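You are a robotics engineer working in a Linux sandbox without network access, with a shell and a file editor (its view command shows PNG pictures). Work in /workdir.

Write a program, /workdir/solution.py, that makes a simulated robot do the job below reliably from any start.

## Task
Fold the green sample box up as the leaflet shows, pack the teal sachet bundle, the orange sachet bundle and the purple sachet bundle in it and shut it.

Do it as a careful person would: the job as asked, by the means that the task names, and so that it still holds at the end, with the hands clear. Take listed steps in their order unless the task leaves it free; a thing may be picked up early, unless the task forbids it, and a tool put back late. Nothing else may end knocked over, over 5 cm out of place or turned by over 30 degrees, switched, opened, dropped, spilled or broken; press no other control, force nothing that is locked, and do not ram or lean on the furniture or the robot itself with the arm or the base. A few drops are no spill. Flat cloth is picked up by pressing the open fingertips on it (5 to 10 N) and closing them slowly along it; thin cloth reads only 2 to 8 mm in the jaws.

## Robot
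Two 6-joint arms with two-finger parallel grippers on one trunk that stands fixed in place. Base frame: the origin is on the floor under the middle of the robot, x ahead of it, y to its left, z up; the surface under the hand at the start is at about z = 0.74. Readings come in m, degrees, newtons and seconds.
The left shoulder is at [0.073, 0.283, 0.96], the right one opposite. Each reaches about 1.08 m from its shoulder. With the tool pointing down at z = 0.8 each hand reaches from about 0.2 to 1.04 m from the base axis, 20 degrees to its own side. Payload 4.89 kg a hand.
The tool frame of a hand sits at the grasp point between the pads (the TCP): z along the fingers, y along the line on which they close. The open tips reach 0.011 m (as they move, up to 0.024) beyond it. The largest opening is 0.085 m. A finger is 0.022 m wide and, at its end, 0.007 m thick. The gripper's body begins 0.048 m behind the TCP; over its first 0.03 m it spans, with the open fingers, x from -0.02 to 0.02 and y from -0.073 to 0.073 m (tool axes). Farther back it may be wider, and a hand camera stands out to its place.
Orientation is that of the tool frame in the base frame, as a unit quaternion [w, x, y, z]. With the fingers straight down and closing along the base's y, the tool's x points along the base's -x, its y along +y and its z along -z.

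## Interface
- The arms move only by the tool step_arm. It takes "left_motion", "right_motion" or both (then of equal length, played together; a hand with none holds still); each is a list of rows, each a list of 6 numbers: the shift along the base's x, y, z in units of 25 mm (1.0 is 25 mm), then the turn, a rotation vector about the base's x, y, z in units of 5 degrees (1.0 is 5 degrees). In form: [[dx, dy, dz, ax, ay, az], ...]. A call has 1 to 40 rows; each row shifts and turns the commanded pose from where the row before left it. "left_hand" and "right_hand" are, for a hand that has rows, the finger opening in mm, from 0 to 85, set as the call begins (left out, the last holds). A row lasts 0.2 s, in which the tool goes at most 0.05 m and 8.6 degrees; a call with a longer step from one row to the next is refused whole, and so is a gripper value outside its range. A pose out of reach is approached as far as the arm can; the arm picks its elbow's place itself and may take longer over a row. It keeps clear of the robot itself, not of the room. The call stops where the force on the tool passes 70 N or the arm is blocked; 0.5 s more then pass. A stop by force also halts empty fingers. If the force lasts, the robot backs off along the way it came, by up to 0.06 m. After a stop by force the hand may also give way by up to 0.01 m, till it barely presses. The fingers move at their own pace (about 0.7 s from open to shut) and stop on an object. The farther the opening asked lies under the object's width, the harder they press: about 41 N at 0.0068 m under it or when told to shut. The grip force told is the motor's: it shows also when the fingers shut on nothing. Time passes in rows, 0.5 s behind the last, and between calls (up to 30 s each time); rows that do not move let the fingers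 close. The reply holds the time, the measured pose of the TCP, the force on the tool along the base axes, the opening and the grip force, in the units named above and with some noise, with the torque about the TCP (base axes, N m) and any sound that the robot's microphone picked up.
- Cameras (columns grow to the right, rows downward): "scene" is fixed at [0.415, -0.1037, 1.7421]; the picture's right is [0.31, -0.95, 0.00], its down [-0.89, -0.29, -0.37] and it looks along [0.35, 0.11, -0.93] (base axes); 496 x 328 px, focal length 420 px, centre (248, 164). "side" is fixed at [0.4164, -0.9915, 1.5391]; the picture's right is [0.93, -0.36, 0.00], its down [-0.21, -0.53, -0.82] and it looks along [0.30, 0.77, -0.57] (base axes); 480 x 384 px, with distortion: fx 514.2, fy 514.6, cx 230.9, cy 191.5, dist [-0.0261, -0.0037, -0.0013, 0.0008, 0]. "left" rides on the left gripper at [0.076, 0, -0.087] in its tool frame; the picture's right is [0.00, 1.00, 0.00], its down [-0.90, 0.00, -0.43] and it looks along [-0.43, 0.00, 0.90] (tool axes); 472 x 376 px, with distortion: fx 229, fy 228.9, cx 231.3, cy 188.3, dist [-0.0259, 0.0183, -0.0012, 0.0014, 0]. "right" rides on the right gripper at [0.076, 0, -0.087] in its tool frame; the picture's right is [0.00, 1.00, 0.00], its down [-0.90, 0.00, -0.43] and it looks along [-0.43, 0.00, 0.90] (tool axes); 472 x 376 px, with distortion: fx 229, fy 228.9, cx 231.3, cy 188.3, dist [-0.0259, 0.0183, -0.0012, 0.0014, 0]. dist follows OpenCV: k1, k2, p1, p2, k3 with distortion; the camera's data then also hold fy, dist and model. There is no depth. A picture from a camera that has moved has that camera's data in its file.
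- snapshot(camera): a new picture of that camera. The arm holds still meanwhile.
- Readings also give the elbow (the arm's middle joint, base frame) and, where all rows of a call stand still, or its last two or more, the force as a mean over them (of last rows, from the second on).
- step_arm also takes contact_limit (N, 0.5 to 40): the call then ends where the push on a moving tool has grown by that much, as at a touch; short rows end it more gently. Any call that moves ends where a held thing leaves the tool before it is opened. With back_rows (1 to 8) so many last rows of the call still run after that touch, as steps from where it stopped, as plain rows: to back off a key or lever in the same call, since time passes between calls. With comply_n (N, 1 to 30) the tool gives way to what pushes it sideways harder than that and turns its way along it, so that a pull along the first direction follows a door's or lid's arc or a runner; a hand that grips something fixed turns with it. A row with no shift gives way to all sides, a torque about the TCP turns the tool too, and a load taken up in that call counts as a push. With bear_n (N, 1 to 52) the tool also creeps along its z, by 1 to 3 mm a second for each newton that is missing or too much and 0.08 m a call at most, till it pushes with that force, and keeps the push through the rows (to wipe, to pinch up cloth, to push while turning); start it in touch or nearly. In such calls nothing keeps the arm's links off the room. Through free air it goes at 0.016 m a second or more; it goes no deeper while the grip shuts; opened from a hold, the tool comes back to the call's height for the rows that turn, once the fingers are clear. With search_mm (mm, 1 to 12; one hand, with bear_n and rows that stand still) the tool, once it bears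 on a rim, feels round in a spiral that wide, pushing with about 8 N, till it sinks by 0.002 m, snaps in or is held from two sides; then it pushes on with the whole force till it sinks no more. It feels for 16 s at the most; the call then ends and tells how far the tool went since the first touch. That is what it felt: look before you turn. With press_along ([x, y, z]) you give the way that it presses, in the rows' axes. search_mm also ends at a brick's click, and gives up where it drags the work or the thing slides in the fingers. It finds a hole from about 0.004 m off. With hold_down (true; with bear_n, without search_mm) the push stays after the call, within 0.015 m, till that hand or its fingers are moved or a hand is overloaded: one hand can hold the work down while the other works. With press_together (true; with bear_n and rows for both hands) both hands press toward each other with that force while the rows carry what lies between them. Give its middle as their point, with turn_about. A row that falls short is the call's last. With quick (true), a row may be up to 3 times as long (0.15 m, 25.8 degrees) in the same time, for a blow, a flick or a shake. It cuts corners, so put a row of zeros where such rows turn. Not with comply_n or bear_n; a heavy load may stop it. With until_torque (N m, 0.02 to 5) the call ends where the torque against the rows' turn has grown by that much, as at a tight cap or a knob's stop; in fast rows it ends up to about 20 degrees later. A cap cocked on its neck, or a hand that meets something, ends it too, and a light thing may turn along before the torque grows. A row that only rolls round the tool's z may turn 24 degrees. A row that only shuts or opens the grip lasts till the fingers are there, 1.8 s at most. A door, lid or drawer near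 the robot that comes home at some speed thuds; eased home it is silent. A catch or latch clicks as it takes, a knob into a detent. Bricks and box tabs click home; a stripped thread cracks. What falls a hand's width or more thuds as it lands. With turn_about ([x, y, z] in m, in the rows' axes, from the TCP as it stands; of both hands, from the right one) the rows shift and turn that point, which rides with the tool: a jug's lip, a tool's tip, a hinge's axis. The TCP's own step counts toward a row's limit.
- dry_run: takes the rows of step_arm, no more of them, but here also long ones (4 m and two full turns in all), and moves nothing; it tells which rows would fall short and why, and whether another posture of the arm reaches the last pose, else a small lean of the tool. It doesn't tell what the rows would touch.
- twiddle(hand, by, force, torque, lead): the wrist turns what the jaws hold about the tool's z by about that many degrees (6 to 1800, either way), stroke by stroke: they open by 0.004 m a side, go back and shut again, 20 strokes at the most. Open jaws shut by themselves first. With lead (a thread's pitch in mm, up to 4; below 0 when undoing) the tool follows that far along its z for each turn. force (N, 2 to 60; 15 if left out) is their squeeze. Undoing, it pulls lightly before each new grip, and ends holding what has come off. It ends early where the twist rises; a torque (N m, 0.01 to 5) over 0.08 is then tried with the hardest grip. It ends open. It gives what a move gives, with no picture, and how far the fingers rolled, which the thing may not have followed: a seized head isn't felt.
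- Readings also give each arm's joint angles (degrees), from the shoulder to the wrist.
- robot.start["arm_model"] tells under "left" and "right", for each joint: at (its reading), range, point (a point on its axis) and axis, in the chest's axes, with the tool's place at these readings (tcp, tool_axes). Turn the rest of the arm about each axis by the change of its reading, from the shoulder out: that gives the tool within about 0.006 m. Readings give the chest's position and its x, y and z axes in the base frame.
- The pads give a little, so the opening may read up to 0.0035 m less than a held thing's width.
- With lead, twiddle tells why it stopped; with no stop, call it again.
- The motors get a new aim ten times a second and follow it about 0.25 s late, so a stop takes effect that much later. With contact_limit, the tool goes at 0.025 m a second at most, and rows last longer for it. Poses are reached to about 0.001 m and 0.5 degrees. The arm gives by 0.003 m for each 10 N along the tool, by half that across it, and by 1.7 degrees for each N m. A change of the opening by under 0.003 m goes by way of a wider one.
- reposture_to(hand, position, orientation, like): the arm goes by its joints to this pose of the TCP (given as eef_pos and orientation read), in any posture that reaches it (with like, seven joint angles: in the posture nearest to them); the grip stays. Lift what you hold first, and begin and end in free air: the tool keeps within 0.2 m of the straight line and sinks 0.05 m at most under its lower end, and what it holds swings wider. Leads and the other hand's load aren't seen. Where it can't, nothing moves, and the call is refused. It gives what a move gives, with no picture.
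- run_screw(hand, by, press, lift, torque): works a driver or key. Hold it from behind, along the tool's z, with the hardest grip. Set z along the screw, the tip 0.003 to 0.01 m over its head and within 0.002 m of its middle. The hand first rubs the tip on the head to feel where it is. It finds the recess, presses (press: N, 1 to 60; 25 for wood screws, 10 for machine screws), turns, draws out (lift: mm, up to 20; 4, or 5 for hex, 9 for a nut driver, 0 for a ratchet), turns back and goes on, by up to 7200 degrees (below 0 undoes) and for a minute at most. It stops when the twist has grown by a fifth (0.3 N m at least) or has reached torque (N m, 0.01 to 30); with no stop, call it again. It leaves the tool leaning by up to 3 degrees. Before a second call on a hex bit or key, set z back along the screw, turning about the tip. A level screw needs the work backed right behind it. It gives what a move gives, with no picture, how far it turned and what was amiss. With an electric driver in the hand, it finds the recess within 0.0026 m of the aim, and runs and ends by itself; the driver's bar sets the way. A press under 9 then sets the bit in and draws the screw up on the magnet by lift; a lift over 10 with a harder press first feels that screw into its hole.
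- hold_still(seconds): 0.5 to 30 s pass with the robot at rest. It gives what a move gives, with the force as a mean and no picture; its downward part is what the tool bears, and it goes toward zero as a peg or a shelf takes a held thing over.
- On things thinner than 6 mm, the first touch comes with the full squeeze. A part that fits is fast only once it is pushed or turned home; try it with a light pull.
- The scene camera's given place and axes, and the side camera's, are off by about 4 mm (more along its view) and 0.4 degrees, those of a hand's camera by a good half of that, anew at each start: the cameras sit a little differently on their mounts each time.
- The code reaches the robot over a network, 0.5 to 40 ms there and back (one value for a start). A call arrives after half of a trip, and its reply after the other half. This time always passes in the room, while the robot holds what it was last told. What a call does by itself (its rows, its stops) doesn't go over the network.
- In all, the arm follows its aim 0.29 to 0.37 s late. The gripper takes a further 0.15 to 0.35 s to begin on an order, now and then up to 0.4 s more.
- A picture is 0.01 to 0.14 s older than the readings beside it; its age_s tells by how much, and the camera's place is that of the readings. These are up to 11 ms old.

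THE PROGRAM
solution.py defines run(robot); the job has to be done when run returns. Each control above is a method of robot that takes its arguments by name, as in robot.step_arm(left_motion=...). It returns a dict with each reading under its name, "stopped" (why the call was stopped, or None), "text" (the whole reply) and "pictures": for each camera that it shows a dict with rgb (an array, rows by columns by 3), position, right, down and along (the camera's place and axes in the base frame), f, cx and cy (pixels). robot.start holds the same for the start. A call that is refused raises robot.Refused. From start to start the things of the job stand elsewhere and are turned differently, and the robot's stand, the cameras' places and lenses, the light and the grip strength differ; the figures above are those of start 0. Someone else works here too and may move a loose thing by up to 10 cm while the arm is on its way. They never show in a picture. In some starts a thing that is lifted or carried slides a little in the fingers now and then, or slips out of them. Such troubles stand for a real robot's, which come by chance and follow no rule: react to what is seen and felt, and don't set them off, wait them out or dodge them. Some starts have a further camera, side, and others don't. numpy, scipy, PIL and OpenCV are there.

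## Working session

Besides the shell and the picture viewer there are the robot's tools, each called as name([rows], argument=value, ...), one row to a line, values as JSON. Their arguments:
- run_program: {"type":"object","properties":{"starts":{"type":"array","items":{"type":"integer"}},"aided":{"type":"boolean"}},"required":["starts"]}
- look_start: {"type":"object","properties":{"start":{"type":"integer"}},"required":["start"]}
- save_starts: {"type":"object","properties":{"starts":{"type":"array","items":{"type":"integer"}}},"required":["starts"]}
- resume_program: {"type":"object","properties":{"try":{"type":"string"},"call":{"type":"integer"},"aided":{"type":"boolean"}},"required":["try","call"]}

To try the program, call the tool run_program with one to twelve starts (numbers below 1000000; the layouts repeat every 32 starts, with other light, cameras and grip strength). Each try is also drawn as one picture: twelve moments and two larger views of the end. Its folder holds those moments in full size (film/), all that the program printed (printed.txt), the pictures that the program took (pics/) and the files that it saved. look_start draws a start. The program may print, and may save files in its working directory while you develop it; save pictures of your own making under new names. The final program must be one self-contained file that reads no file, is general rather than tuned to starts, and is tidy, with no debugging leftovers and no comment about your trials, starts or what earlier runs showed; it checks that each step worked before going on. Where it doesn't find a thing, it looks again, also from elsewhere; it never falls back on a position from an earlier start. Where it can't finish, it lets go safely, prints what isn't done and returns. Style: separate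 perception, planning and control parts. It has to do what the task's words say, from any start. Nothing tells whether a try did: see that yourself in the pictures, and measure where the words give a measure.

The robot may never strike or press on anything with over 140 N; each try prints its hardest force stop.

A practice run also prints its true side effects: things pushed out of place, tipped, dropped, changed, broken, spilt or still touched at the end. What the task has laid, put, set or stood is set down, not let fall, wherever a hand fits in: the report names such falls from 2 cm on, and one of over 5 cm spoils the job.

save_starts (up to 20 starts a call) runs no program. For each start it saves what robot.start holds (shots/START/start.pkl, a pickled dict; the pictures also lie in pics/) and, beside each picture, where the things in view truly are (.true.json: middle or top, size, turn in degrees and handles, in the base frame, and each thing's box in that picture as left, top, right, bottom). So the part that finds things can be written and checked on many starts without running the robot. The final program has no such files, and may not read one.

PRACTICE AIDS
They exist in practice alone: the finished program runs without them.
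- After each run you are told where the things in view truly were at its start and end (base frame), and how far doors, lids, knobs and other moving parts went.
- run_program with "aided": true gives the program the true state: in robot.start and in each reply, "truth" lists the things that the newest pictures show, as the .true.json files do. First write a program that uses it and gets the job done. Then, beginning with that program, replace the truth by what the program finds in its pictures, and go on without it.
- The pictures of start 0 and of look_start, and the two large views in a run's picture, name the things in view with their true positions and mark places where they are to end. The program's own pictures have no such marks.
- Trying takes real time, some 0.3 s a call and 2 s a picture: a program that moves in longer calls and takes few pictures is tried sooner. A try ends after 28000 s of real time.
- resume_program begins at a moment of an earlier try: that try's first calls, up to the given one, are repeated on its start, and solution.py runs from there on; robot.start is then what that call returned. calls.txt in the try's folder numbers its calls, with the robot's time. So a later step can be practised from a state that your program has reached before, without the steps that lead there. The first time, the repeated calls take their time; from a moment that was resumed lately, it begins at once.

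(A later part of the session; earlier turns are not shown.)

```bash
cd /workdir; cat src/d_planning.py
```

```text
# ======================================================================================
# Planning: tool poses in the box frame
# ======================================================================================

def arm_plane(hand, pose):
    """From the shoulder to the wrist, and the heading of the arm, when its tool has this pose in the base frame."""
    s = SIDE[hand]
    wrist = pose.p - 242 * pose.R[:, 2] - (60, -420 * s, 960)
    return wrist, np.degrees(np.arctan2(wrist[1], wrist[0]) - s * np.arcsin(134 / np.hypot(*wrist[:2])))


def spare_reach(hand, pose):
    """How much further the arm could stretch."""
    wrist, heading = arm_plane(hand, pose)
    across = np.array([-sin(heading), cos(heading), 0])
    offset = np.cross(pose.R[:, 2], across)
    return 815 - np.linalg.norm(wrist - 134 * SIDE[hand] * across - 100 * offset / np.linalg.norm(offset))


def wrist_roll(hand, pose):
    """About the angle of the arm's last joint, for a tool that points down."""
    return wrap(arm_plane(hand, pose)[1] - pose.yaw + 180)


def tip_length(opening):
    """How far the fingertips reach beyond the TCP."""
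    return np.interp(opening, [0, 20, 40, 60, 85], [24, 24, 22.4, 19, 10.9])


def facing(spin=0.0, lean_x=0.0, lean_y=0.0):
    """A tool that points down and leans toward X and Y. Unspun, it closes along X with its camera toward -Y."""
    up = np.array([np.tan(np.radians(lean_x)), np.tan(np.radians(lean_y)), 1.0])
    lean = Rotation.align_vectors([up], [Z_AXIS])[0].as_matrix()
    return lean @ turn(Z_AXIS, spin) @ np.array([[0, -1, 0], [-1, 0, 0], [0, 0, -1]])


def tips(x, y, z, R, opening=0.0):
    """The tool pose that has the middle between the fingertips at a point."""
    return Pose((x, y, z), R).along(-tip_length(opening))


def pushing(point, normal, R, opening=0.0):
    """The tool pose at which a fingertip touches a surface at a point; normal looks at the finger."""
    toward = -R.T @ normal
    corner = np.array([11 * np.tanh(4 * toward[0]), (opening / 2 + 5) * np.tanh(8 * toward[1]), tip_length(opening) - 4])
    return Pose(np.asarray(point) - R @ corner + 4 * np.linalg.norm(toward[1:]) * np.asarray(normal), R)


def panel_push(name, point, angles, R, opening=0.0):
    """The tool pose that pushes on the outside of a panel, at a point of the flat blank, with creases at these angles."""
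    box = Box(Pose())
    box.angles.update(angles)
    placed = box.placements()[name]
    return pushing(placed((*point, 0)), -placed.R[:, 2], R, opening)


def behind_lid(first, last):
    """Tool poses with which a finger behind the lid turns it and the back wall from one angle to another."""
    return [tips(*about((0, HALF_DEPTH, CARD / 2), X_AXIS, angle)((70, 224, -27)), facing(0, 52)) for angle in steps(first, last, 5)]


def flap_pinch(hand, back, lid, flap):
    """The tool pose that has the tuck flap between its pads, coming from beyond its corner."""
    s = SIDE[hand]
    box = Box(Pose())
    box.angles.update(back=back, lid=lid, flap=flap)
    ahead, across = np.array([-s * sin(30), -cos(30), 0]), np.array([s * cos(30), -sin(30), 0])
    return box.placements()["flap"] @ tips(48 * s, 226, CARD / 2, np.c_[across, np.cross(ahead, across), ahead])


def lid_frames(tilt, flap):
    """The placements of the panels when the lid leans forward by tilt from the upright."""
    box = Box(Pose())
    box.angles.update(back=90, lid=tilt, flap=flap)
    return box.placements()


def flap_press(hand, tilt, flap, opening):
    """The upright open tool with its front fingertip on the flap, on which the tip rolls as the flap turns."""
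    rolled = np.interp(tilt + flap, [50, 146], [41, 31])
    touch = lid_frames(tilt, flap)["flap"]((0, PANELS["flap"].pivot[1] + rolled, -3.5))
    return tips(*touch, facing(90 * SIDE[hand]), opening).shifted(y=opening / 2 + 3.5, z=-3.5)


def wedge_grip(hand, tilt, opening=36.0, flap=118.0):
    """The tool that has lid and flap between its fingertips, folded to a wedge."""
    half = (180 - flap) / 2
    ridge = lid_frames(tilt, flap)["lid"]((0, PANELS["flap"].pivot[1], CARD / 2))
    depth = (opening / 2 * cos(half) - CARD / 2) / sin(half)
    return tips(*ridge, facing(90 * SIDE[hand], 0, half - tilt), opening).along(depth)


def lid_press(hand, tilt, lean, opening=36.0):
    """The open tool with the inner edge of its rear fingertip on the lid."""
    R = facing(90 * SIDE[hand], 0, lean)
    touch = lid_frames(tilt, 0)["lid"]((0, PANELS["flap"].pivot[1] - 32, 0))
    return tips(*(touch + opening / 2 * np.array([0, -cos(lean), sin(lean)])), R, opening)


def front_pinch(hand, angle, x, height=24.0, lean=0.0):
    """The tool pose that has the front wall between its pads."""
    upright = tips(x, -HALF_DEPTH, height, facing(90 * SIDE[hand], lean * SIDE[hand]))
    return about((0, -HALF_DEPTH, CARD / 2), X_AXIS, 90 - angle) @ upright


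def straddle(s, x, z, lean, opening):
    """The open tool over a side wall, with the inner edge of its outer fingertip at (x, z)."""
    return tips(s * (x - opening / 2 * cos(lean)), 0, z + opening / 2 * sin(lean), facing(0, s * lean), opening)


VIEWS = {                                 # the right camera's place, and its tool's spin and leans
    "overview": ((170, -260, 340), (0, 22, -28)),
    "oblique": ((250, -160, 340), (50, 24, -14)),
    "lookout": ((235, -35, 340), (90, 14, 0)),
    "wide": ((400, -230, 380), (-15, 0, -22)),
}


def viewpoint(hand, view):
    """The tool pose for one of the views; those of the left hand are mirror images."""
    s = SIDE[hand]
    (x, y, z), (spin, lean_x, lean_y) = VIEWS[view]
    R = facing(s * spin, s * lean_x, lean_y)
    return Pose((s * x, y, z) - R @ CAMERA_PLACE, R)


# ======================================================================================
# Planning: sliding the blank and moving the bundles, in the base frame
# ======================================================================================

BUNDLE_ROOM = 60.0                        # from a bundle's middle to whatever moves past it
HOVER = 70.0                              # of a hand over its grasp, when it looks


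def folding_edge(table):
    """The place of the blank at which its front wall juts out over the table's edge."""
    return lying(table.edge + 67, -35, TABLE_Z, -90)


def work_place(table):
    """The place of the box at which both hands reach all round it."""
    return lying(min(table.edge + 78, 738), -35, TABLE_Z, -90)


def is_near(pose, goal, x, y, yaw):
    return bool(np.all(np.abs(leg(pose, goal)[[0, 1, 5]]) < (x, y, yaw)))


@dataclass
class Pocket:
    """An inner corner of the blank's outline into which the shut fingers fit."""
    point: tuple
    outward: tuple
    spin: float

    def tool(self, gap=0.0, z=0.0):
        return tips(*(np.array(self.point) + gap * np.array(self.outward)), z, facing(self.spin))


def cages(sense):
    """Pairs of pockets in which two fingers have the blank caught and can turn it this way (+1 or -1)."""
    def by_ear(s, t):
        return Pocket((159.5 * s, 63.5 * t), (s, t), 0)

    def by_wing(s):
        return Pocket((127.5 * s, 111), (1.3 * s, 0.45), 90)

    s = -sense
    return [(by_ear(s, 1), by_ear(-s, -1)), (by_wing(s), by_ear(-s, -1)), (by_wing(s), by_wing(-s)),
            (Pocket((-104.5 * s, 211), (-s, 1), 0), by_ear(s, -1))]


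BLANK_MIDDLE = np.array([0.0, 45.0, 0.0])
BLANK_RIM = raised(np.vstack([panel.rim(12.0)[0] for panel in PANELS.values()]), 0)
HAND_ROOM = raised([(s * x, y) for s in (-1, 1) for x, y in ((285, -10), (285, 45), (230, 70), (170, 90))]
                   + [(x, 224) for x in (150, 200, 250)], 0)


def blank_route(start, goal, turning_point, swing):
    """Places of the blank: to a turning point, round by swing and on to the goal; straight if there is no such point."""
    first, last = np.r_[start(BLANK_MIDDLE)[:2], start.yaw], np.r_[goal(BLANK_MIDDLE)[:2], start.yaw + swing]
    corners = [first, last] if turning_point is None else [first, np.r_[turning_point, first[2]], np.r_[turning_point, last[2]], last]
    route = [start]
    for a, b in pairwise(corners):
        for part in steps(0, 1, 12 / max(np.linalg.norm((b - a) * (1, 1, 4)), 1))[1:]:
            x, y, yaw = a + part * (b - a)
            route.append(lying(x, y, TABLE_Z, yaw) @ Pose(-BLANK_MIDDLE))
    return route


@dataclass
class Stroke:
    """A part of a route through which the blank is led with the fingers in one pair of pockets."""
    places: list
    pockets: dict                         # by hand
    overhang: float                       # how far a finger gets beyond the table's edge


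def longest_stroke(route, sense, table):
    strokes = []
    for cage in cages(sense):
        pockets = dict(zip(SIDE, sorted(cage, key=lambda pocket: -route[0]((*pocket.point, 0))[1])))
        ahead = route[min(len(route) - 1, 12)]
        for hand, pocket in pockets.items():
            pocket.spin = min(pocket.spin, pocket.spin - 180, key=lambda spin: abs(wrist_roll(hand, ahead @ Pose(R=facing(spin)))))
        stroke, fingers = Stroke([], pockets, 0.0), {hand: pocket.tool() for hand, pocket in pockets.items()}
        for place in route:
            tools = {hand: place @ finger for hand, finger in fingers.items()}
            overhang = table.edge - min(tool.p[0] for tool in tools.values())
            if overhang > 110 or tools["left"].p[1] - tools["right"].p[1] < 170 or any(
                    spare_reach(hand, tool.shifted(z=40)) < 14 or abs(wrist_roll(hand, tool)) > 160 for hand, tool in tools.items()):
                break
            stroke.places.append(place)
            stroke.overhang = max(stroke.overhang, overhang)
        strokes.append(stroke)
    return max(strokes, key=lambda stroke: len(stroke.places) - stroke.overhang / 30)


def swept(route):
    """A tree of the points that the blank passes on a route and that the hands need at its end."""
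    return cKDTree(np.vstack([place(BLANK_RIM) for place in route] + [route[-1](HAND_ROOM)]))


def in_the_way(bundles, points):
    return [colour for colour, pose in bundles.items() if points.query(pose.p)[0] < BUNDLE_ROOM]


def plan_slide(start, table, bundles):
    """The best route of the blank to the table's edge, and its first stroke."""
    goal = folding_edge(table)
    swing = wrap(goal.yaw - start.yaw)
    swings = [swing, swing - 360 * np.sign(swing)] if abs(swing) > 130 else [swing]
    points = [None, start(BLANK_MIDDLE)[:2]] + list(product(table.edge + np.arange(70, 171, 25), (-130, -60, 0, 60, 130)))
    room = min(14, table.clearance(start(BLANK_RIM)).min() - 1)
    support = min(table.edge + 60, start(BLANK_MIDDLE)[0] - 1)
    options = []
    for swing, point in product(swings, points):
        route = blank_route(start, goal, point, swing)
        if all(table.clearance(place(BLANK_RIM)).min() >= room and place(BLANK_MIDDLE)[0] >= support for place in route):
            options.append((len(route) + 30 * len(in_the_way(bundles, swept(route))), route, 1 if swing > 0 else -1))
    best = np.inf, None, None
    for cost, route, sense in sorted(options, key=lambda option: option[0]):
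        strokes, rest = [], route
        while len(rest) > 1 and len(strokes) < 4 and cost < best[0]:
            strokes.append(longest_stroke(rest, sense, table))
            cost += 30 + strokes[-1].overhang / 2
            rest = rest[max(len(strokes[-1].places) - 1, 0):]
        if len(rest) == 1 and cost < best[0]:
            best = cost, route, strokes[0]
    if best[1] is None:
        raise Unfinished("the blank cannot be slid to the table's edge")
    return best[1:]


@dataclass
class Grasp:
    hand: str
    seat: Pose                            # under the bundle's middle, turned so that the jaws close along its X
    tool: Pose                            # in the frame of the seat
    width: float
    opening: float


def hand_balls(opening):
    """Rows of middle and radius of balls that cover a hand, in its tool frame."""
    jaws = [(0, s * y, z, r) for s in (-1, 1) for y, z, r in ((opening / 2 + 3, 10, 7), (opening / 2 + 9, -20, 10), (50, -62, 22))]
    return np.array(jaws + [(0, 0, -90, 45), (0, 0, -160, 50), (84, 0, -87, 24), (-38, 0, -110, 18)])


def standing_card(box):
    """A tree of points on those parts of the box that stand up from the table."""
    points = []
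    for name, placed in box.placements().items():
        rim = raised(PANELS[name].rim(8.0)[0], CARD / 2)
        points += [placed(rim + part * (rim.mean(axis=0) - rim)) for part in (0, 0.25, 0.5, 0.75)]
    points = np.vstack(points)
    return cKDTree(points[points[:, 2] > TABLE_Z + 10])


def plan_grasp(bundle, others, box, for_packing):
    """The best way to take a bundle with the fingertips at half its height, or None."""
    card, grasps = standing_card(box), []
    spins, leans = ((90, 270), (14, 24)) if for_packing else ((0, 90, 180, 270), (8, 20, 32, 42))
    for hand, spin, lean, play in product(SIDE, spins, leans, (20, 10)):
        width = BUNDLE[1 if spin % 180 else 0]
        grasp = Grasp(hand, bundle @ lying(0, 0, 0, spin), tips(0, 0, 9 + 11 * sin(lean), facing(0, 0, -lean), width),
                      width, min(width + play, 85))
        tool, balls = grasp.seat @ grasp.tool, hand_balls(grasp.opening)
        fingers = tool([(x, s * (grasp.opening / 2 + thick), 20) for x in (-11, 0, 11) for s in (-1, 1) for thick in (0, 9)])
        gaps = [np.max(np.abs(other.inverse()(fingers)[:, :2]) - BUNDLE[:2] / 2, axis=1).min() for other in others]
        gap = min(*gaps, *(card.query(tool(balls[:, :3]))[0] - balls[:, 3]), 8)
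        spare, roll = spare_reach(hand, tool.shifted(z=HOVER)), abs(wrist_roll(hand, tool))
        if gap > 0 and spare > 12 and roll < 150:
            grasps.append((3 * gap + 0.4 * min(spare, 50) + play - lean / 2 - roll / 8 - 3 * width - SIDE[hand] * bundle.p[1] / 20, grasp))
    return max(grasps, key=lambda grasp: grasp[0])[1] if grasps else None


def plan_parking(grasp, others, box, table, keep_off):
    """The nearest seat, clear of a tree of points, from which a bundle can later be taken for packing."""
    spots = MAP_POINTS[::5, ::5].reshape(-1, 3)
    spots = spots[(spots[:, 0] > table.edge + 60) & (table.clearance(spots) > 60) & (keep_off.query(spots)[0] > BUNDLE_ROOM + 16)]
    lengthwise = lying(0, 0, 0, 90 * (grasp.width == BUNDLE[1]))
    for spot in sorted(spots, key=lambda spot: np.linalg.norm(spot - grasp.seat.p)):
        seat = Pose(spot, grasp.seat.R)
        if (all(np.linalg.norm(spot - other.p) > 115 for other in others)
                and spare_reach(grasp.hand, (seat @ grasp.tool).shifted(z=HOVER)) > 20
                and abs(wrist_roll(grasp.hand, seat @ grasp.tool)) < 160
                and plan_grasp(seat.shifted(x=20) @ lengthwise, others, box, for_packing=True)):
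            return seat
    raise Unfinished("there is no free place for a bundle")


def way_round(stand, point, z):
    """Places by which a bundle or a hand gets from beside the box to a point without meeting the lid."""
    x, y, _ = stand.inverse()(point)
    beside = np.sign(x) * np.clip(abs(x), 200 if y < 0 else 270, 270)
    return [stand((beside, -15, z))] + ([stand((beside, y, z))] if y > 20 and abs(x) < 270 else [])
```

```bash
cd /workdir; cat src/e_bench.py src/f_folding.py
```

```text
# ======================================================================================
# The bench: what is known of the things on it, and moves in the box frame
# ======================================================================================

TRIES = 3


class Bench:
    def __init__(self, robot):
        self.hands, self.eyes = Hands(robot), Eyes(robot)
        self.box, self.table = None, None
        self.bundles = {}                 # poses by colour
        self.locked = set()               # creases that cannot move any more
        self.confirmed = False

    def stand(self):
        """A frame at the box that is square to the robot, however the box is turned."""
        x, y, _ = self.box.pose((0, 25, 0)) if self.box else (760, 0, 0)
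        return lying(np.clip(x, 640, 780), np.clip(y, -60, 60), TABLE_Z, -90)

    def withdraw(self, view="lookout"):
        self.hands.travel({hand: [self.stand() @ viewpoint(hand, view)] for hand in SIDE}, grips=dict.fromkeys(SIDE, 85))

    def pictures_from(self, view):
        self.withdraw(view)
        return self.eyes.shoot(*CAMERAS)

    def survey(self):
        """Finds the blank, the bundles and the table, and calibrates the cameras on the blank."""
        for _ in range(TRIES):
            pictures = self.pictures_from("wide")
            self.box = find_blank(pictures)
            for view in ("overview", "oblique", "lookout"):
                pictures += self.pictures_from(view)
            blank = find_blank(pictures[-6:])
            if blank and is_near((self.box or blank).pose, blank.pose, 14, 14, 4):
                break
        else:
            raise Unfinished("the flat box is not to be seen lying still")
        self.box = self.eyes.calibrate(pictures, blank)
        for colour in COLOURS:
            self.find_bundle(colour, pictures)
        self.table = Table(pictures, self.box, self.bundles)
        self.mark("survey")

    def look(self, expected=()):
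        """Withdraws the hands and finds the box, some of whose creases should by now be at the expected angles."""
        supposed = self.box.with_angles(dict(expected))
        bent = [name for name in CREASES if (supposed.angles[name] > 10 or name in expected) and name not in self.locked]
        for view in ("lookout", "overview", "wide"):
            box = find_box(self.pictures_from(view), supposed, bent, doubtful=expected)
            if box:
                self.box, self.confirmed = box, False
                self.mark("look")
                return
        raise Unfinished("the box is not to be seen")

    def confirm(self):
        """Before the box is first touched after a look, makes sure that it is still there."""
        if not self.confirmed and has_moved(self.eyes.shoot("scene")[0], self.box, self.table):
            raise Mishap("the box is no longer where it was")
        self.confirmed = True

    def floor_under(self, point):
        x, y, _ = np.abs(self.box.pose.inverse()(point))
        return CARD if x < HALF_WIDTH and y < HALF_DEPTH else 0.0

    def find_bundle(self, colour, pictures=()):
        """Finds a bundle in these pictures or else in new ones, from one view after another."""
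        for view in (None, "overview", "wide", "lookout", "oblique"):
            pictures = self.pictures_from(view) if view else pictures
            spot = spot_bundle(pictures, colour) if pictures else None
            if spot is not None:
                fits = [fit_bundle(picture, colour, spot, self.floor_under(spot)) for picture in pictures]
                self.bundles[colour] = max(fits, key=lambda fit: fit[1])[0]
                return
        raise Unfinished(f"the {colour} bundle is not to be seen")

    def inspect_bundles(self, hand, near):
        """Measures, with a hand's camera, the bundles that should be near a point; returns the colours of those seen."""
        picture, seen = self.eyes.shoot(hand)[0], []
        for colour, known in self.bundles.items():
            if np.linalg.norm((known.p - near)[:2]) < 120:
                pose, quality = fit_bundle(picture, colour, known.p, self.floor_under(known.p))
                self.mark(f"inspect {colour} {quality:.2f}", colour, pose)
                if quality > 0.75:
                    self.bundles[colour] = pose
                    seen.append(colour)
        return seen

    def others(self, colour):
        return [pose for name, pose in self.bundles.items() if name != colour]

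    def go(self, hand, *path, **how):
        return self.hands.move(hand, *(self.box.pose @ pose for pose in path), **how)

    def here(self, hand):
        return self.box.pose.inverse() @ self.hands.aim[hand]

    def back_off(self):
        """Sets down whatever is held and draws both hands straight back."""
        for hand in SIDE:
            if self.hands.holds(hand):
                self.hands.touch_down(hand, self.hands.pose(hand), beyond=100)
                self.hands.grip(hand, min(max(self.hands.opening(hand) + 8, 30), 85))
        for hand in SIDE:
            tool = self.hands.pose(hand)
            if tool.p[2] < TABLE_Z + 220:
                clear = tool.along(-70)
                self.hands.move(hand, clear, clear.shifted(x=-20, z=max(TABLE_Z + 170 - clear.p[2], 0)), speed=20)
# ======================================================================================
# Skills: the box
# ======================================================================================

CREASING = 4.0                            # seconds for which a crease is kept bent, so that it takes a set


def slide(bench, stroke):
    """Leads the flat blank through a stroke, caught between the shut fingers of both hands."""
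    hands, first, last = bench.hands, stroke.places[:1], stroke.places[-1:]

    def caged(places, gap, z):
        """Beyond the table's edge, where the card may sag, a finger goes lower."""
        paths = {hand: [place @ pocket.tool(gap, z) for place in places] for hand, pocket in stroke.pockets.items()}
        return {hand: [tool.shifted(z=-np.clip((bench.table.edge - 25 - tool.p[0]) / 6, 0, 6)) for tool in path]
                for hand, path in paths.items()}

    hands.travel(caged(first, 8, 50), grips=dict.fromkeys(SIDE, 0))
    bench.confirm()
    hands.follow(caged(first, 8, 7), speed=20)
    for hand in SIDE:
        if hands.touch_down(hand, caged(first, 8, 0)[hand][0], beyond=3, limit=2) > CARD / 2:
            raise Mishap("a finger came down on the card")
    hands.follow(caged(first, 1, -0.5), speed=4)
    bench.mark("caged")
    hands.follow(caged(stroke.places, 1, -0.5), speed=12, swing=4)
    bench.box.pose = last[0]
    bench.mark("slid")
    hands.follow(caged(last, 7, 1), speed=8)
    hands.follow(caged(last, 7, 50))


def hold(bench, hand, x, y, R, opening=85, over=100):
    """Pins the card to the table with two fingertips."""
    pose = tips(x, y, CARD, R, opening)
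    bench.go(hand, pose.shifted(z=over), grip=opening)
    bench.confirm()
    bench.go(hand, pose.shifted(z=12), speed=20)
    if bench.hands.touch_down(hand, bench.box.pose @ pose) > 9:
        raise Mishap("the fingers did not get down on the card")
    bench.hands.hold_down(hand, 35)


def lift_off(bench, hand):
    bench.go(hand, bench.here(hand).shifted(z=90))


def pinch_front(bench, hand, x, **how):
    pose = front_pinch(hand, bench.box.angles["front"], x, **how)
    bench.go(hand, pose.along(-65), grip=35)
    bench.confirm()
    bench.go(hand, pose, speed=20)
    bench.hands.grip(hand, 0)
    bench.mark(f"pinched {bench.hands.opening(hand):.1f}")
    if not bench.hands.holds(hand):
        raise Mishap("the front wall is not between the fingers")


def let_go(bench, hand):
    bench.hands.grip(hand, 30, 2)
    bench.go(hand, bench.here(hand).along(-70))


def shift_box(bench, goal):
    """Draws the box to a place by its front wall."""
    hand = "left" if bench.box.pose.p[1] > 0 else "right"
    pinch_front(bench, hand, 0, height=32)
    bench.hands.move(hand, goal @ bench.here(hand), speed=10, swing=4)
    bench.box.pose = goal
    let_go(bench, hand)


def fold_front(bench):
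    """Pushes the front wall up from beneath, where it juts out over the table's edge."""
    arc = [panel_push("front", (50, -97), {"front": angle}, facing(0, 8, np.interp(angle, [20, 100], [-48, -28])))
           for angle in steps(-15, 142, 5)]
    bench.go("right", arc[0].shifted(y=-35, z=80), grip=0)
    hold(bench, "left", -35, 8, facing(), over=80)
    bench.go("right", arc[0].shifted(y=-35), arc[0], speed=15)
    bench.go("right", *arc)
    bench.hands.wait(CREASING)
    bench.mark("front bent")
    bench.go("right", *arc[:15:-1], arc[16].shifted(y=-25, z=70))
    lift_off(bench, "left")


def lift_back(bench):
    """Lifts the blank by its front wall to get a finger under the lid, which then raises lid and back wall."""
    R = facing(0, 52)
    bench.go("right", tips(150, 224, 120, R), grip=0)
    pinch_front(bench, "left", -20)
    bench.go("left", front_pinch("left", 70, -20).shifted(z=25), front_pinch("left", 50, -20).shifted(z=80), speed=10, swing=4)
    bench.mark("lifted")
    bench.go("right", tips(150, 224, 18, R), tips(70, 224, 18, R), speed=20)
    bench.go("left", front_pinch("left", 62, -20).shifted(z=1), speed=10, swing=4)
    bench.mark("set down")
    let_go(bench, "left")
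    hold(bench, "left", -20, -5, facing())
    bench.mark("held")
    bench.go("right", *behind_lid(13, 88), *behind_lid(88, 34))
    bench.go("right", bench.here("right").shifted(x=150))
    lift_off(bench, "left")


def fold_back(bench):
    """Bends the back wall far over, with the holding hand out of the lid's way on the side wall."""
    arc = behind_lid(bench.box.angles["back"] - 10, 146)
    bench.go("right", arc[0].shifted(x=150, z=40), grip=0)
    hold(bench, "left", -185, 0, facing(-90, -20), opening=60)
    bench.go("right", arc[0].shifted(x=150), *arc)
    bench.hands.wait(CREASING)
    bench.mark("back bent")
    bench.go("right", *behind_lid(146, 68))
    bench.go("right", bench.here("right").shifted(x=130), bench.here("right").shifted(x=150, y=-80, z=60))
    lift_off(bench, "left")


def fold_ears(bench, hand):
    s = SIDE[hand]
    R = facing(90 * s, 35 * s, -12)
    bench.go(hand, tips(230 * s, -40, 140, R), grip=0)
    hold(bench, OTHER[hand], -45 * s, -5, facing())
    for wall, t in (("front", -1), ("back", 1)):
        ear = f"{hand} {wall} ear"
        arc = [panel_push(ear, (141 * s, 76 * t), {wall: np.interp(angle, [0, 60, 135], [bench.box.angles[wall], 88, 74]), ear: angle}, R)
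               for angle in steps(-15, 140, 8)]
        bench.go(hand, arc[0].shifted(x=55 * s, z=60), arc[0].shifted(x=40 * s), arc[0], speed=25)
        bench.go(hand, *arc)
        bench.hands.wait(CREASING)
        bench.mark(ear)
        bench.go(hand, *arc[:9:-1], arc[9].shifted(x=45 * s, z=50))
    bench.go(hand, tips(230 * s, -20, 140, R))
    lift_off(bench, OTHER[hand])


def raise_side(bench, hand):
    """Lifts the box to get a finger under a side wall, stands that up and bends its top over. The box stays held."""
    s, holder = SIDE[hand], OTHER[hand]
    outer, top, inner = side_creases(hand)
    R, x = facing(-90 * s, 50 * s), -35 * s
    bench.hands.travel({hand: [bench.box.pose @ tips(262 * s, -10, 60, R)]}, grips={hand: 0})
    pinch_front(bench, holder, x)
    bench.go(hand, tips(262 * s, -10, 12, R), speed=20)
    bench.go(holder, front_pinch(holder, min(bench.box.angles["front"], 86) - 10, x).shifted(z=64), speed=10, swing=4)
    bench.go(hand, tips(205 * s, -10, 12, R), speed=20)
    bench.mark("under")
    bench.go(holder, front_pinch(holder, 88, x).shifted(z=-2), speed=10, swing=4)
    rise = [panel_push(inner, (202 * s, -10), {outer: angle}, R) for angle in steps(14, 80, 6)]
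    over = [panel_push(inner, (178 * s, -5), {outer: 91, top: angle, inner: angle / 5},
                       facing(-90 * s, s * np.interp(angle, [30, 90], [50, 35]), -8)) for angle in steps(0, 96, 8)]
    bench.go(hand, *rise)
    bench.go(hand, *over, speed=6)
    bench.hands.wait(CREASING - 1)
    bench.mark("top bent")
    bench.go(hand, *over[::-2], tips(155 * s, -10, 55, R), tips(205 * s, -10, 70, R), speed=15)


def press_ears(bench, hand):
    """Holds the box down by the two ears of one side, and draws front and back wall upright by them."""
    R, x = facing(90 * SIDE[hand], 0, -10), 110 * SIDE[hand]
    bench.go(hand, tips(x, 0, 110, R, 48), grip=48)
    bench.confirm()
    bench.go(hand, tips(x, 2, 66, R, 48), speed=25)
    bench.hands.touch_down(hand, bench.box.pose @ tips(x, 2, 52, R, 48))
    for opening in (48, 30, 12):
        bench.hands.hold_down(hand, 12, opening, 5)


def ease(bench, hand):
    """Takes the weight of a hand off what it presses on, so that it only keeps that from rising."""
    seated = bench.hands.pose(hand).p[2]
    for _ in range(10):
        bench.go(hand, bench.here(hand).shifted(z=1.5))
        if bench.hands.pose(hand).p[2] > seated + 2.5:
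            return


def lock_side(bench, hand):
    """Squeezes a double wall together and presses it down, so that its tabs take."""
    s = SIDE[hand]
    for _ in range(3):
        bench.go(hand, straddle(s, 110.5, 25, 0, 26), straddle(s, 110.5, 16, 0, 26), grip=26, speed=6)
        bench.mark("down")
        bench.go(hand, straddle(s, 110, 16, 0, 9.6), grip=0, speed=2.5)
        bench.mark(f"squeezed {bench.hands.opening(hand):.1f}")
        if bench.hands.opening(hand) < 11.5:
            break
    bench.hands.grip(hand, 26, 2)
    bench.go(hand, tips(105 * s, 0, 75, facing(), 26))
    bench.go(hand, tips(104 * s, 0, 68, facing()), grip=0)
    bench.hands.touch_down(hand, bench.box.pose @ tips(104 * s, 0, 60, facing()))
    bench.hands.hold_down(hand, 20)
    bench.mark("seated")
    bench.go(hand, tips(104 * s, 0, 110, facing()))


def fold_side(bench, hand):
    """Folds a side wall up, over the ears and down inside."""
    s, holder = SIDE[hand], OTHER[hand]
    first = not bench.locked
    raise_side(bench, hand)
    if first:
        let_go(bench, holder)
        bench.look(dict(zip(side_creases(hand), (45, 45, 5))))
        bench.go(hand, straddle(s, 220, 100, 48, 46), grip=46)
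        press_ears(bench, holder)
    bench.mark("held")
    bench.go(hand, straddle(s, 190, 45, 48, 46), grip=46)
    bench.go(hand, straddle(s, 147, 54, 48, 46), straddle(s, 128, 53, 48, 46), straddle(s, 110, 45, 48, 46), speed=7)
    if first:
        ease(bench, holder)
    bench.mark("over")
    bench.go(hand, *[straddle(s, 110, np.interp(lean, [14, 48], [36, 45]), lean, 46) for lean in steps(48, 14, 4)])
    bench.mark("straddle")
    bench.go(hand, straddle(s, 110, 30, 7, 35), grip=35)
    lock_side(bench, hand)
    let_go(bench, holder)


def fold_wing(bench, hand):
    s, holder, wing = SIDE[hand], OTHER[hand], f"{hand} wing"
    R = facing(90 * s, 35 * s, -8)
    arc = [panel_push(wing, (136 * s, 164), {"back": np.interp(angle, [0, 60, 135], [88, 88, 83]),
                                             "lid": np.interp(angle, [0, 30, 90, 135], [0, 7, 0, -6]), wing: angle}, R)
           for angle in steps(-25, 145, 8)]
    bench.go(hand, arc[0].shifted(x=70 * s, y=-40, z=60), grip=0)
    pinch_front(bench, holder, -45 * s, height=34, lean=20)
    bench.go(hand, arc[0].shifted(x=50 * s), arc[0], speed=25)
    bench.go(hand, *arc)
    bench.hands.wait(CREASING)
    bench.mark(wing)
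    bench.go(hand, *arc[:10:-1], arc[10].shifted(x=45 * s, z=30), arc[10].shifted(x=60 * s, y=-50, z=110))
    let_go(bench, holder)


def fold_flap(bench):
    """Bends the tuck flap only so far that it keeps the spring with which it will hold the lid shut."""
    start = flap_pinch("right", *(bench.box.angles[name] for name in ("back", "lid", "flap")))
    bench.go("right", start.along(-70).shifted(z=50), grip=45)
    pinch_front(bench, "left", -45, height=34, lean=20)
    bench.go("right", start.along(-60), start, speed=15)
    bench.hands.grip("right", 0)
    bench.mark(f"flap pinched {bench.hands.opening('right'):.1f}")
    if not bench.hands.holds("right"):
        raise Mishap("the flap is not between the fingers")
    arc = [flap_pinch("right", 84, np.interp(angle, [0, 60], [0, -8]), angle) for angle in steps(0, 108, 6)]
    bench.go("right", *arc)
    bench.hands.wait(CREASING - 1)
    bench.mark("flap bent")
    bench.go("right", *arc[:9:-1])
    bench.hands.grip("right", 20, 2)
    bench.go("right", bench.here("right").along(-70))
    let_go(bench, "left")


def shut_lid(bench):
    """Folds lid and flap to a wedge between the fingers, leads the flap in behind the front wall and presses the lid home."""
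    hand, angles = "right", bench.box.angles
    tilt, flap = angles["lid"] + angles["back"] - 90, angles["flap"]
    path = [flap_press(hand, tilt + (28 - tilt) * t ** 2, flap + (118 - flap) * t, 50) for t in np.linspace(0, 1, 16)]
    bench.go(hand, path[0].shifted(y=-15, z=40), grip=50)
    bench.confirm()
    bench.go(hand, path[0].shifted(z=12), *path, speed=7)
    bench.mark("leaning")
    bench.go(hand, *[wedge_grip(hand, 28)] * 3, grip=36, speed=4)
    bench.mark("wedged")
    bench.go(hand, *[wedge_grip(hand, angle) for angle in steps(28, 68, 3)])
    bench.mark("flap in")
    bench.go(hand, *[lid_press(hand, 68 + 9 * t, -37 + 47 * t) for t in np.linspace(0, 1, 9)])
    bench.mark("released")
    bench.go(hand, *[lid_press(hand, angle, 10) for angle in steps(77, 91, 2)], speed=3)
    bench.hands.wait(CREASING - 1)
    bench.mark("down")
    bench.go(hand, bench.here(hand).shifted(z=35), speed=6)
    bench.mark("lifted")
```

```bash
cd /workdir; cat src/g_packing.py src/h_job.py
```

```text
# ======================================================================================
# Skills: the bundles
# ======================================================================================

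CARRY = 32.0                              # of a bundle over the table: just clear of the others
SLOTS = {"teal": -44.0, "orange": 44.0}   # X of the first two; nearer the side walls there is no room for the hand


def reach_over(bench, hand, tool, opening):
    """Brings an empty hand over a pose, round the lid if that stands up."""
    hover = tool.shifted(z=HOVER)
    ways = way_round(bench.stand(), tool.p, 170) if bench.box.angles["back"] > 10 and not bench.floor_under(tool.p) else []
    bench.hands.travel({hand: [Pose(way, hover.R) for way in ways] + [hover]}, grips={hand: opening})


def fetch(bench, colour, for_packing):
    """Takes a bundle, after a close look at it, and lifts it a little. Returns the grasp."""
    hands, grasp = bench.hands, None
    for _ in range(4):
        known, before = bench.bundles[colour], grasp
        grasp = plan_grasp(known, bench.others(colour), bench.box, for_packing)
        if not grasp:
            raise Mishap(f"the {colour} bundle cannot be taken where it lies")
        if before and before.hand != grasp.hand:
            bench.withdraw()
        reach_over(bench, grasp.hand, grasp.seat @ grasp.tool, grasp.opening)
        if colour not in bench.inspect_bundles(grasp.hand, known.p):
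            raise Mishap(f"the {colour} bundle is no longer where it was")
        seen = bench.bundles[colour]
        swing = wrap(seen.yaw - known.yaw, 180)
        if np.linalg.norm(seen.p - known.p) < 12 and abs(swing) < 10:
            break
    grasp.seat = lying(*seen.p, grasp.seat.yaw + swing)
    tool = grasp.seat @ grasp.tool
    hands.move(grasp.hand, tool.shifted(z=30), speed=20)
    if hands.move(grasp.hand, tool, speed=5, contact_limit=6):
        raise Mishap(f"the fingers did not get down beside the {colour} bundle")
    hands.grip(grasp.hand, 0)
    bench.mark(f"gripped {hands.opening(grasp.hand):.1f}", colour)
    check_grip(bench, colour, grasp)
    return grasp


def check_grip(bench, colour, grasp):
    if abs(bench.hands.opening(grasp.hand) - grasp.width + 1.5) > 4:
        raise Mishap(f"the {colour} bundle is not in the fingers")


def carry(bench, colour, grasp, seats, **how):
    if bench.hands.move(grasp.hand, *(seat @ grasp.tool for seat in seats), carrying=True, **how):
        raise Mishap(f"the {colour} bundle slipped out of the fingers")
    check_grip(bench, colour, grasp)


def set_down(bench, colour, grasp, seat, early=np.inf):
    """Lowers a bundle till it rests and lets it go; not, and returns False, if it rests earlier than allowed."""
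    hands, tool = bench.hands, seat @ grasp.tool
    height = hands.touch_down(grasp.hand, tool, limit=4, carrying=True)
    bench.mark(f"set down {height:.1f}", colour)
    check_grip(bench, colour, grasp)
    if height > early:
        return False
    hands.grip(grasp.hand, grasp.width + 5)
    hands.move(grasp.hand, tool.shifted(z=25), speed=10)
    hands.move(grasp.hand, tool.shifted(z=HOVER))
    bench.bundles[colour] = seat @ lying(0, 0, 0, 90 * (grasp.width == BUNDLE[1]))
    if colour not in bench.inspect_bundles(grasp.hand, seat.p):
        raise Mishap(f"the {colour} bundle does not lie where it was set down")
    return True


def park(bench, colour, keep_off):
    """Puts a bundle somewhere else on the table."""
    grasp = fetch(bench, colour, for_packing=False)
    seat = plan_parking(grasp, bench.others(colour), bench.box, bench.table, keep_off)
    carry(bench, colour, grasp, [grasp.seat.shifted(z=CARRY), seat.shifted(z=CARRY), seat.shifted(z=20)], speed=25)
    set_down(bench, colour, grasp, seat)


def pack(bench, colour, x):
    """Sets a bundle down in the box, across it."""
    grasp = fetch(bench, colour, for_packing=True)
    hand, box = grasp.hand, bench.box.pose
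    over_wall = WALL + 14
    ways = [Pose(way, box.R) for way in way_round(box, grasp.seat.p, CARRY)[::-1]]
    if bench.floor_under(grasp.seat.p):
        ways = [grasp.seat.shifted(z=over_wall)]
    carry(bench, colour, grasp, [grasp.seat.shifted(z=CARRY), *ways], speed=25)
    held, quality = fit_bundle(bench.eyes.shoot(hand)[0], colour, ways[-1].p, ways[-1].p[2] - TABLE_Z)
    slid = ways[-1].inverse()(held.p)[1] if quality > 0.75 else 0.0
    bench.mark(f"in hand {slid:.1f} {quality:.2f}", colour, held)
    seat = box @ Pose((x, -slid, CARD))
    beside = Pose((*(ways[-1].p + 0.3 * (seat.p - ways[-1].p))[:2], TABLE_Z + over_wall), box.R)
    if has_moved(bench.eyes.shoot("scene")[0], bench.box, bench.table):
        raise Mishap("the box is no longer where it was")
    carry(bench, colour, grasp, [beside, seat.shifted(z=over_wall - CARD), seat.shifted(z=32)], speed=22)
    if not set_down(bench, colour, grasp, seat, early=7):
        carry(bench, colour, grasp, [seat.shifted(z=over_wall - CARD), beside, ways[-1]], speed=22)
        raise Mishap(f"the {colour} bundle does not go in")


def gap_between(bench):
    """X of the middle of the gap between the first two bundles in the box, and its width."""
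    faces_x = []
    for colour, x in SLOTS.items():
        corners = (bench.box.pose.inverse() @ bench.bundles[colour])([(*BUNDLE[:2] / 2 * signs, 0) for signs in product((-1, 1), repeat=2)])
        faces_x.append(corners[:, 0].max() if x < 0 else corners[:, 0].min())
    return np.mean(faces_x), faces_x[1] - faces_x[0]


def spread(bench, hand):
    """Parts the first two bundles by opening the fingers between them, so far that the lid's wings still pass them."""
    R, middle = facing(0, 0, -14), gap_between(bench)[0]
    bench.go(hand, tips(middle, 0, 85, R), grip=0)
    bench.go(hand, tips(middle, 0, 33, R), speed=20)
    if bench.go(hand, tips(middle, 0, 11, R), speed=5, contact_limit=6):
        raise Mishap("the fingers did not get between the bundles")
    bench.go(hand, *[tips(0, 0, 11, R)] * 4, grip=57)
    bench.mark(f"spread {bench.hands.opening(hand):.1f}")
    bench.hands.grip(hand, 45, 2)
    bench.go(hand, tips(0, 0, 85, R))
    bench.inspect_bundles(hand, bench.box.pose.p)
# ======================================================================================
# The job
# ======================================================================================

def tried(bench, skill, *arguments):
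    """Runs a skill; after a mishap the hands back off. Tells whether it ran to its end."""
    try:
        skill(bench, *arguments)
        return True
    except Mishap as mishap:
        print(f"{skill.__name__}: {mishap}")
        bench.back_off()
        return False


def move_aside(bench, colours, keep_off):
    """Parks the first of these bundles that can be taken."""
    for colour in colours:
        if plan_grasp(bench.bundles[colour], bench.others(colour), bench.box, for_packing=False):
            if not tried(bench, park, colour, keep_off):
                bench.find_bundle(colour)
            return
    raise Unfinished(f"the {colours[0]} bundle cannot be taken where it lies")


def bring_to_edge(bench):
    """Slides the blank till its front wall juts out over the table's edge, with the bundles clear of it and in reach."""
    for _ in range(16):
        there = is_near(bench.box.pose, folding_edge(bench.table), 9, 25, 4)
        route, stroke = ([bench.box.pose], None) if there else plan_slide(bench.box.pose, bench.table, bench.bundles)
        keep_off = swept(route)
        awkward = in_the_way(bench.bundles, keep_off) + [
            colour for colour, pose in bench.bundles.items() if not plan_grasp(pose, bench.others(colour), bench.box, for_packing=True)]
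        if awkward:
            move_aside(bench, awkward, keep_off)
        elif there:
            return
        else:
            tried(bench, slide, stroke)
        bench.look()
    raise Unfinished("the blank does not get to the table's edge")


def bring_to_work_place(bench):
    for _ in range(TRIES):
        if is_near(bench.box.pose, work_place(bench.table), 22, 35, 7):
            return
        tried(bench, shift_box, work_place(bench.table))
        bench.look()
    raise Unfinished("the box does not get within reach")


def fold(bench, skill, arguments, expected, share=0.75, prepare=bring_to_work_place):
    """Repeats a fold till its creases are seen to keep a share of the expected angles."""
    for _ in range(TRIES):
        prepare(bench)
        tried(bench, skill, *arguments)
        bench.look(expected)
        if all(bench.box.angles[name] > share * angle for name, angle in expected.items()):
            return
    raise Unfinished(f"these creases do not stay folded: {', '.join(expected)}")


def fold_tray(bench):
    fold(bench, fold_front, (), {"front": 79}, prepare=bring_to_edge)
    fold(bench, lift_back, (), {"back": 40}, share=0.5)
    fold(bench, fold_back, (), {"back": 76})
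    for hand in ("right", "left"):
        fold(bench, fold_ears, (hand,), {f"{hand} front ear": 80, f"{hand} back ear": 80})
    for hand in ("right", "left"):
        shut = dict(zip(side_creases(hand), (90, 92, 87)))
        fold(bench, fold_side, (hand,), shut, share=0.85)
        shut.update({f"{hand} front ear": 89, f"{hand} back ear": 89})
        bench.box.angles.update(shut)
        bench.locked.update(shut)


def is_packed(bench, colour):
    x, y, _ = np.abs(bench.box.pose.inverse()(bench.bundles[colour].p))
    return x < 75 and y < 20


def pack_bundles(bench):
    for colour in COLOURS:
        for _ in range(2 * TRIES):
            bring_to_work_place(bench)
            if colour not in SLOTS and gap_between(bench)[1] < 69:
                tried(bench, spread, "right")
                continue
            packed = tried(bench, pack, colour, SLOTS.get(colour) or gap_between(bench)[0])
            bench.look()
            if packed and is_packed(bench, colour):
                break
            bench.find_bundle(colour)
        else:
            raise Unfinished(f"the {colour} bundle is not in the box")


def shut_box(bench):
    for hand in ("left", "right"):
        fold(bench, fold_wing, (hand,), {f"{hand} wing": 85}, share=0.85)
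    fold(bench, fold_flap, (), {"flap": 55}, share=0.6)
    bring_to_work_place(bench)
    tried(bench, shut_lid)
    bench.look({"lid": 90, "flap": 90})
    if bench.box.angles["lid"] < 84:
        raise Unfinished("the lid does not stay shut")


def run(robot):
    bench = Bench(robot)
    stages = {"finding the things": Bench.survey, "folding the box": fold_tray, "packing the bundles": pack_bundles, "shutting the box": shut_box}
    for number, stage in enumerate(stages.values()):
        try:
            stage(bench)
        except (Unfinished, Mishap, robot.Refused) as trouble:
            print(f"Not done: {', '.join(list(stages)[number:])} ({trouble})")
            with suppress(Mishap, robot.Refused):
                bench.back_off()
            return
    print("The box is folded, packed and shut.")
```

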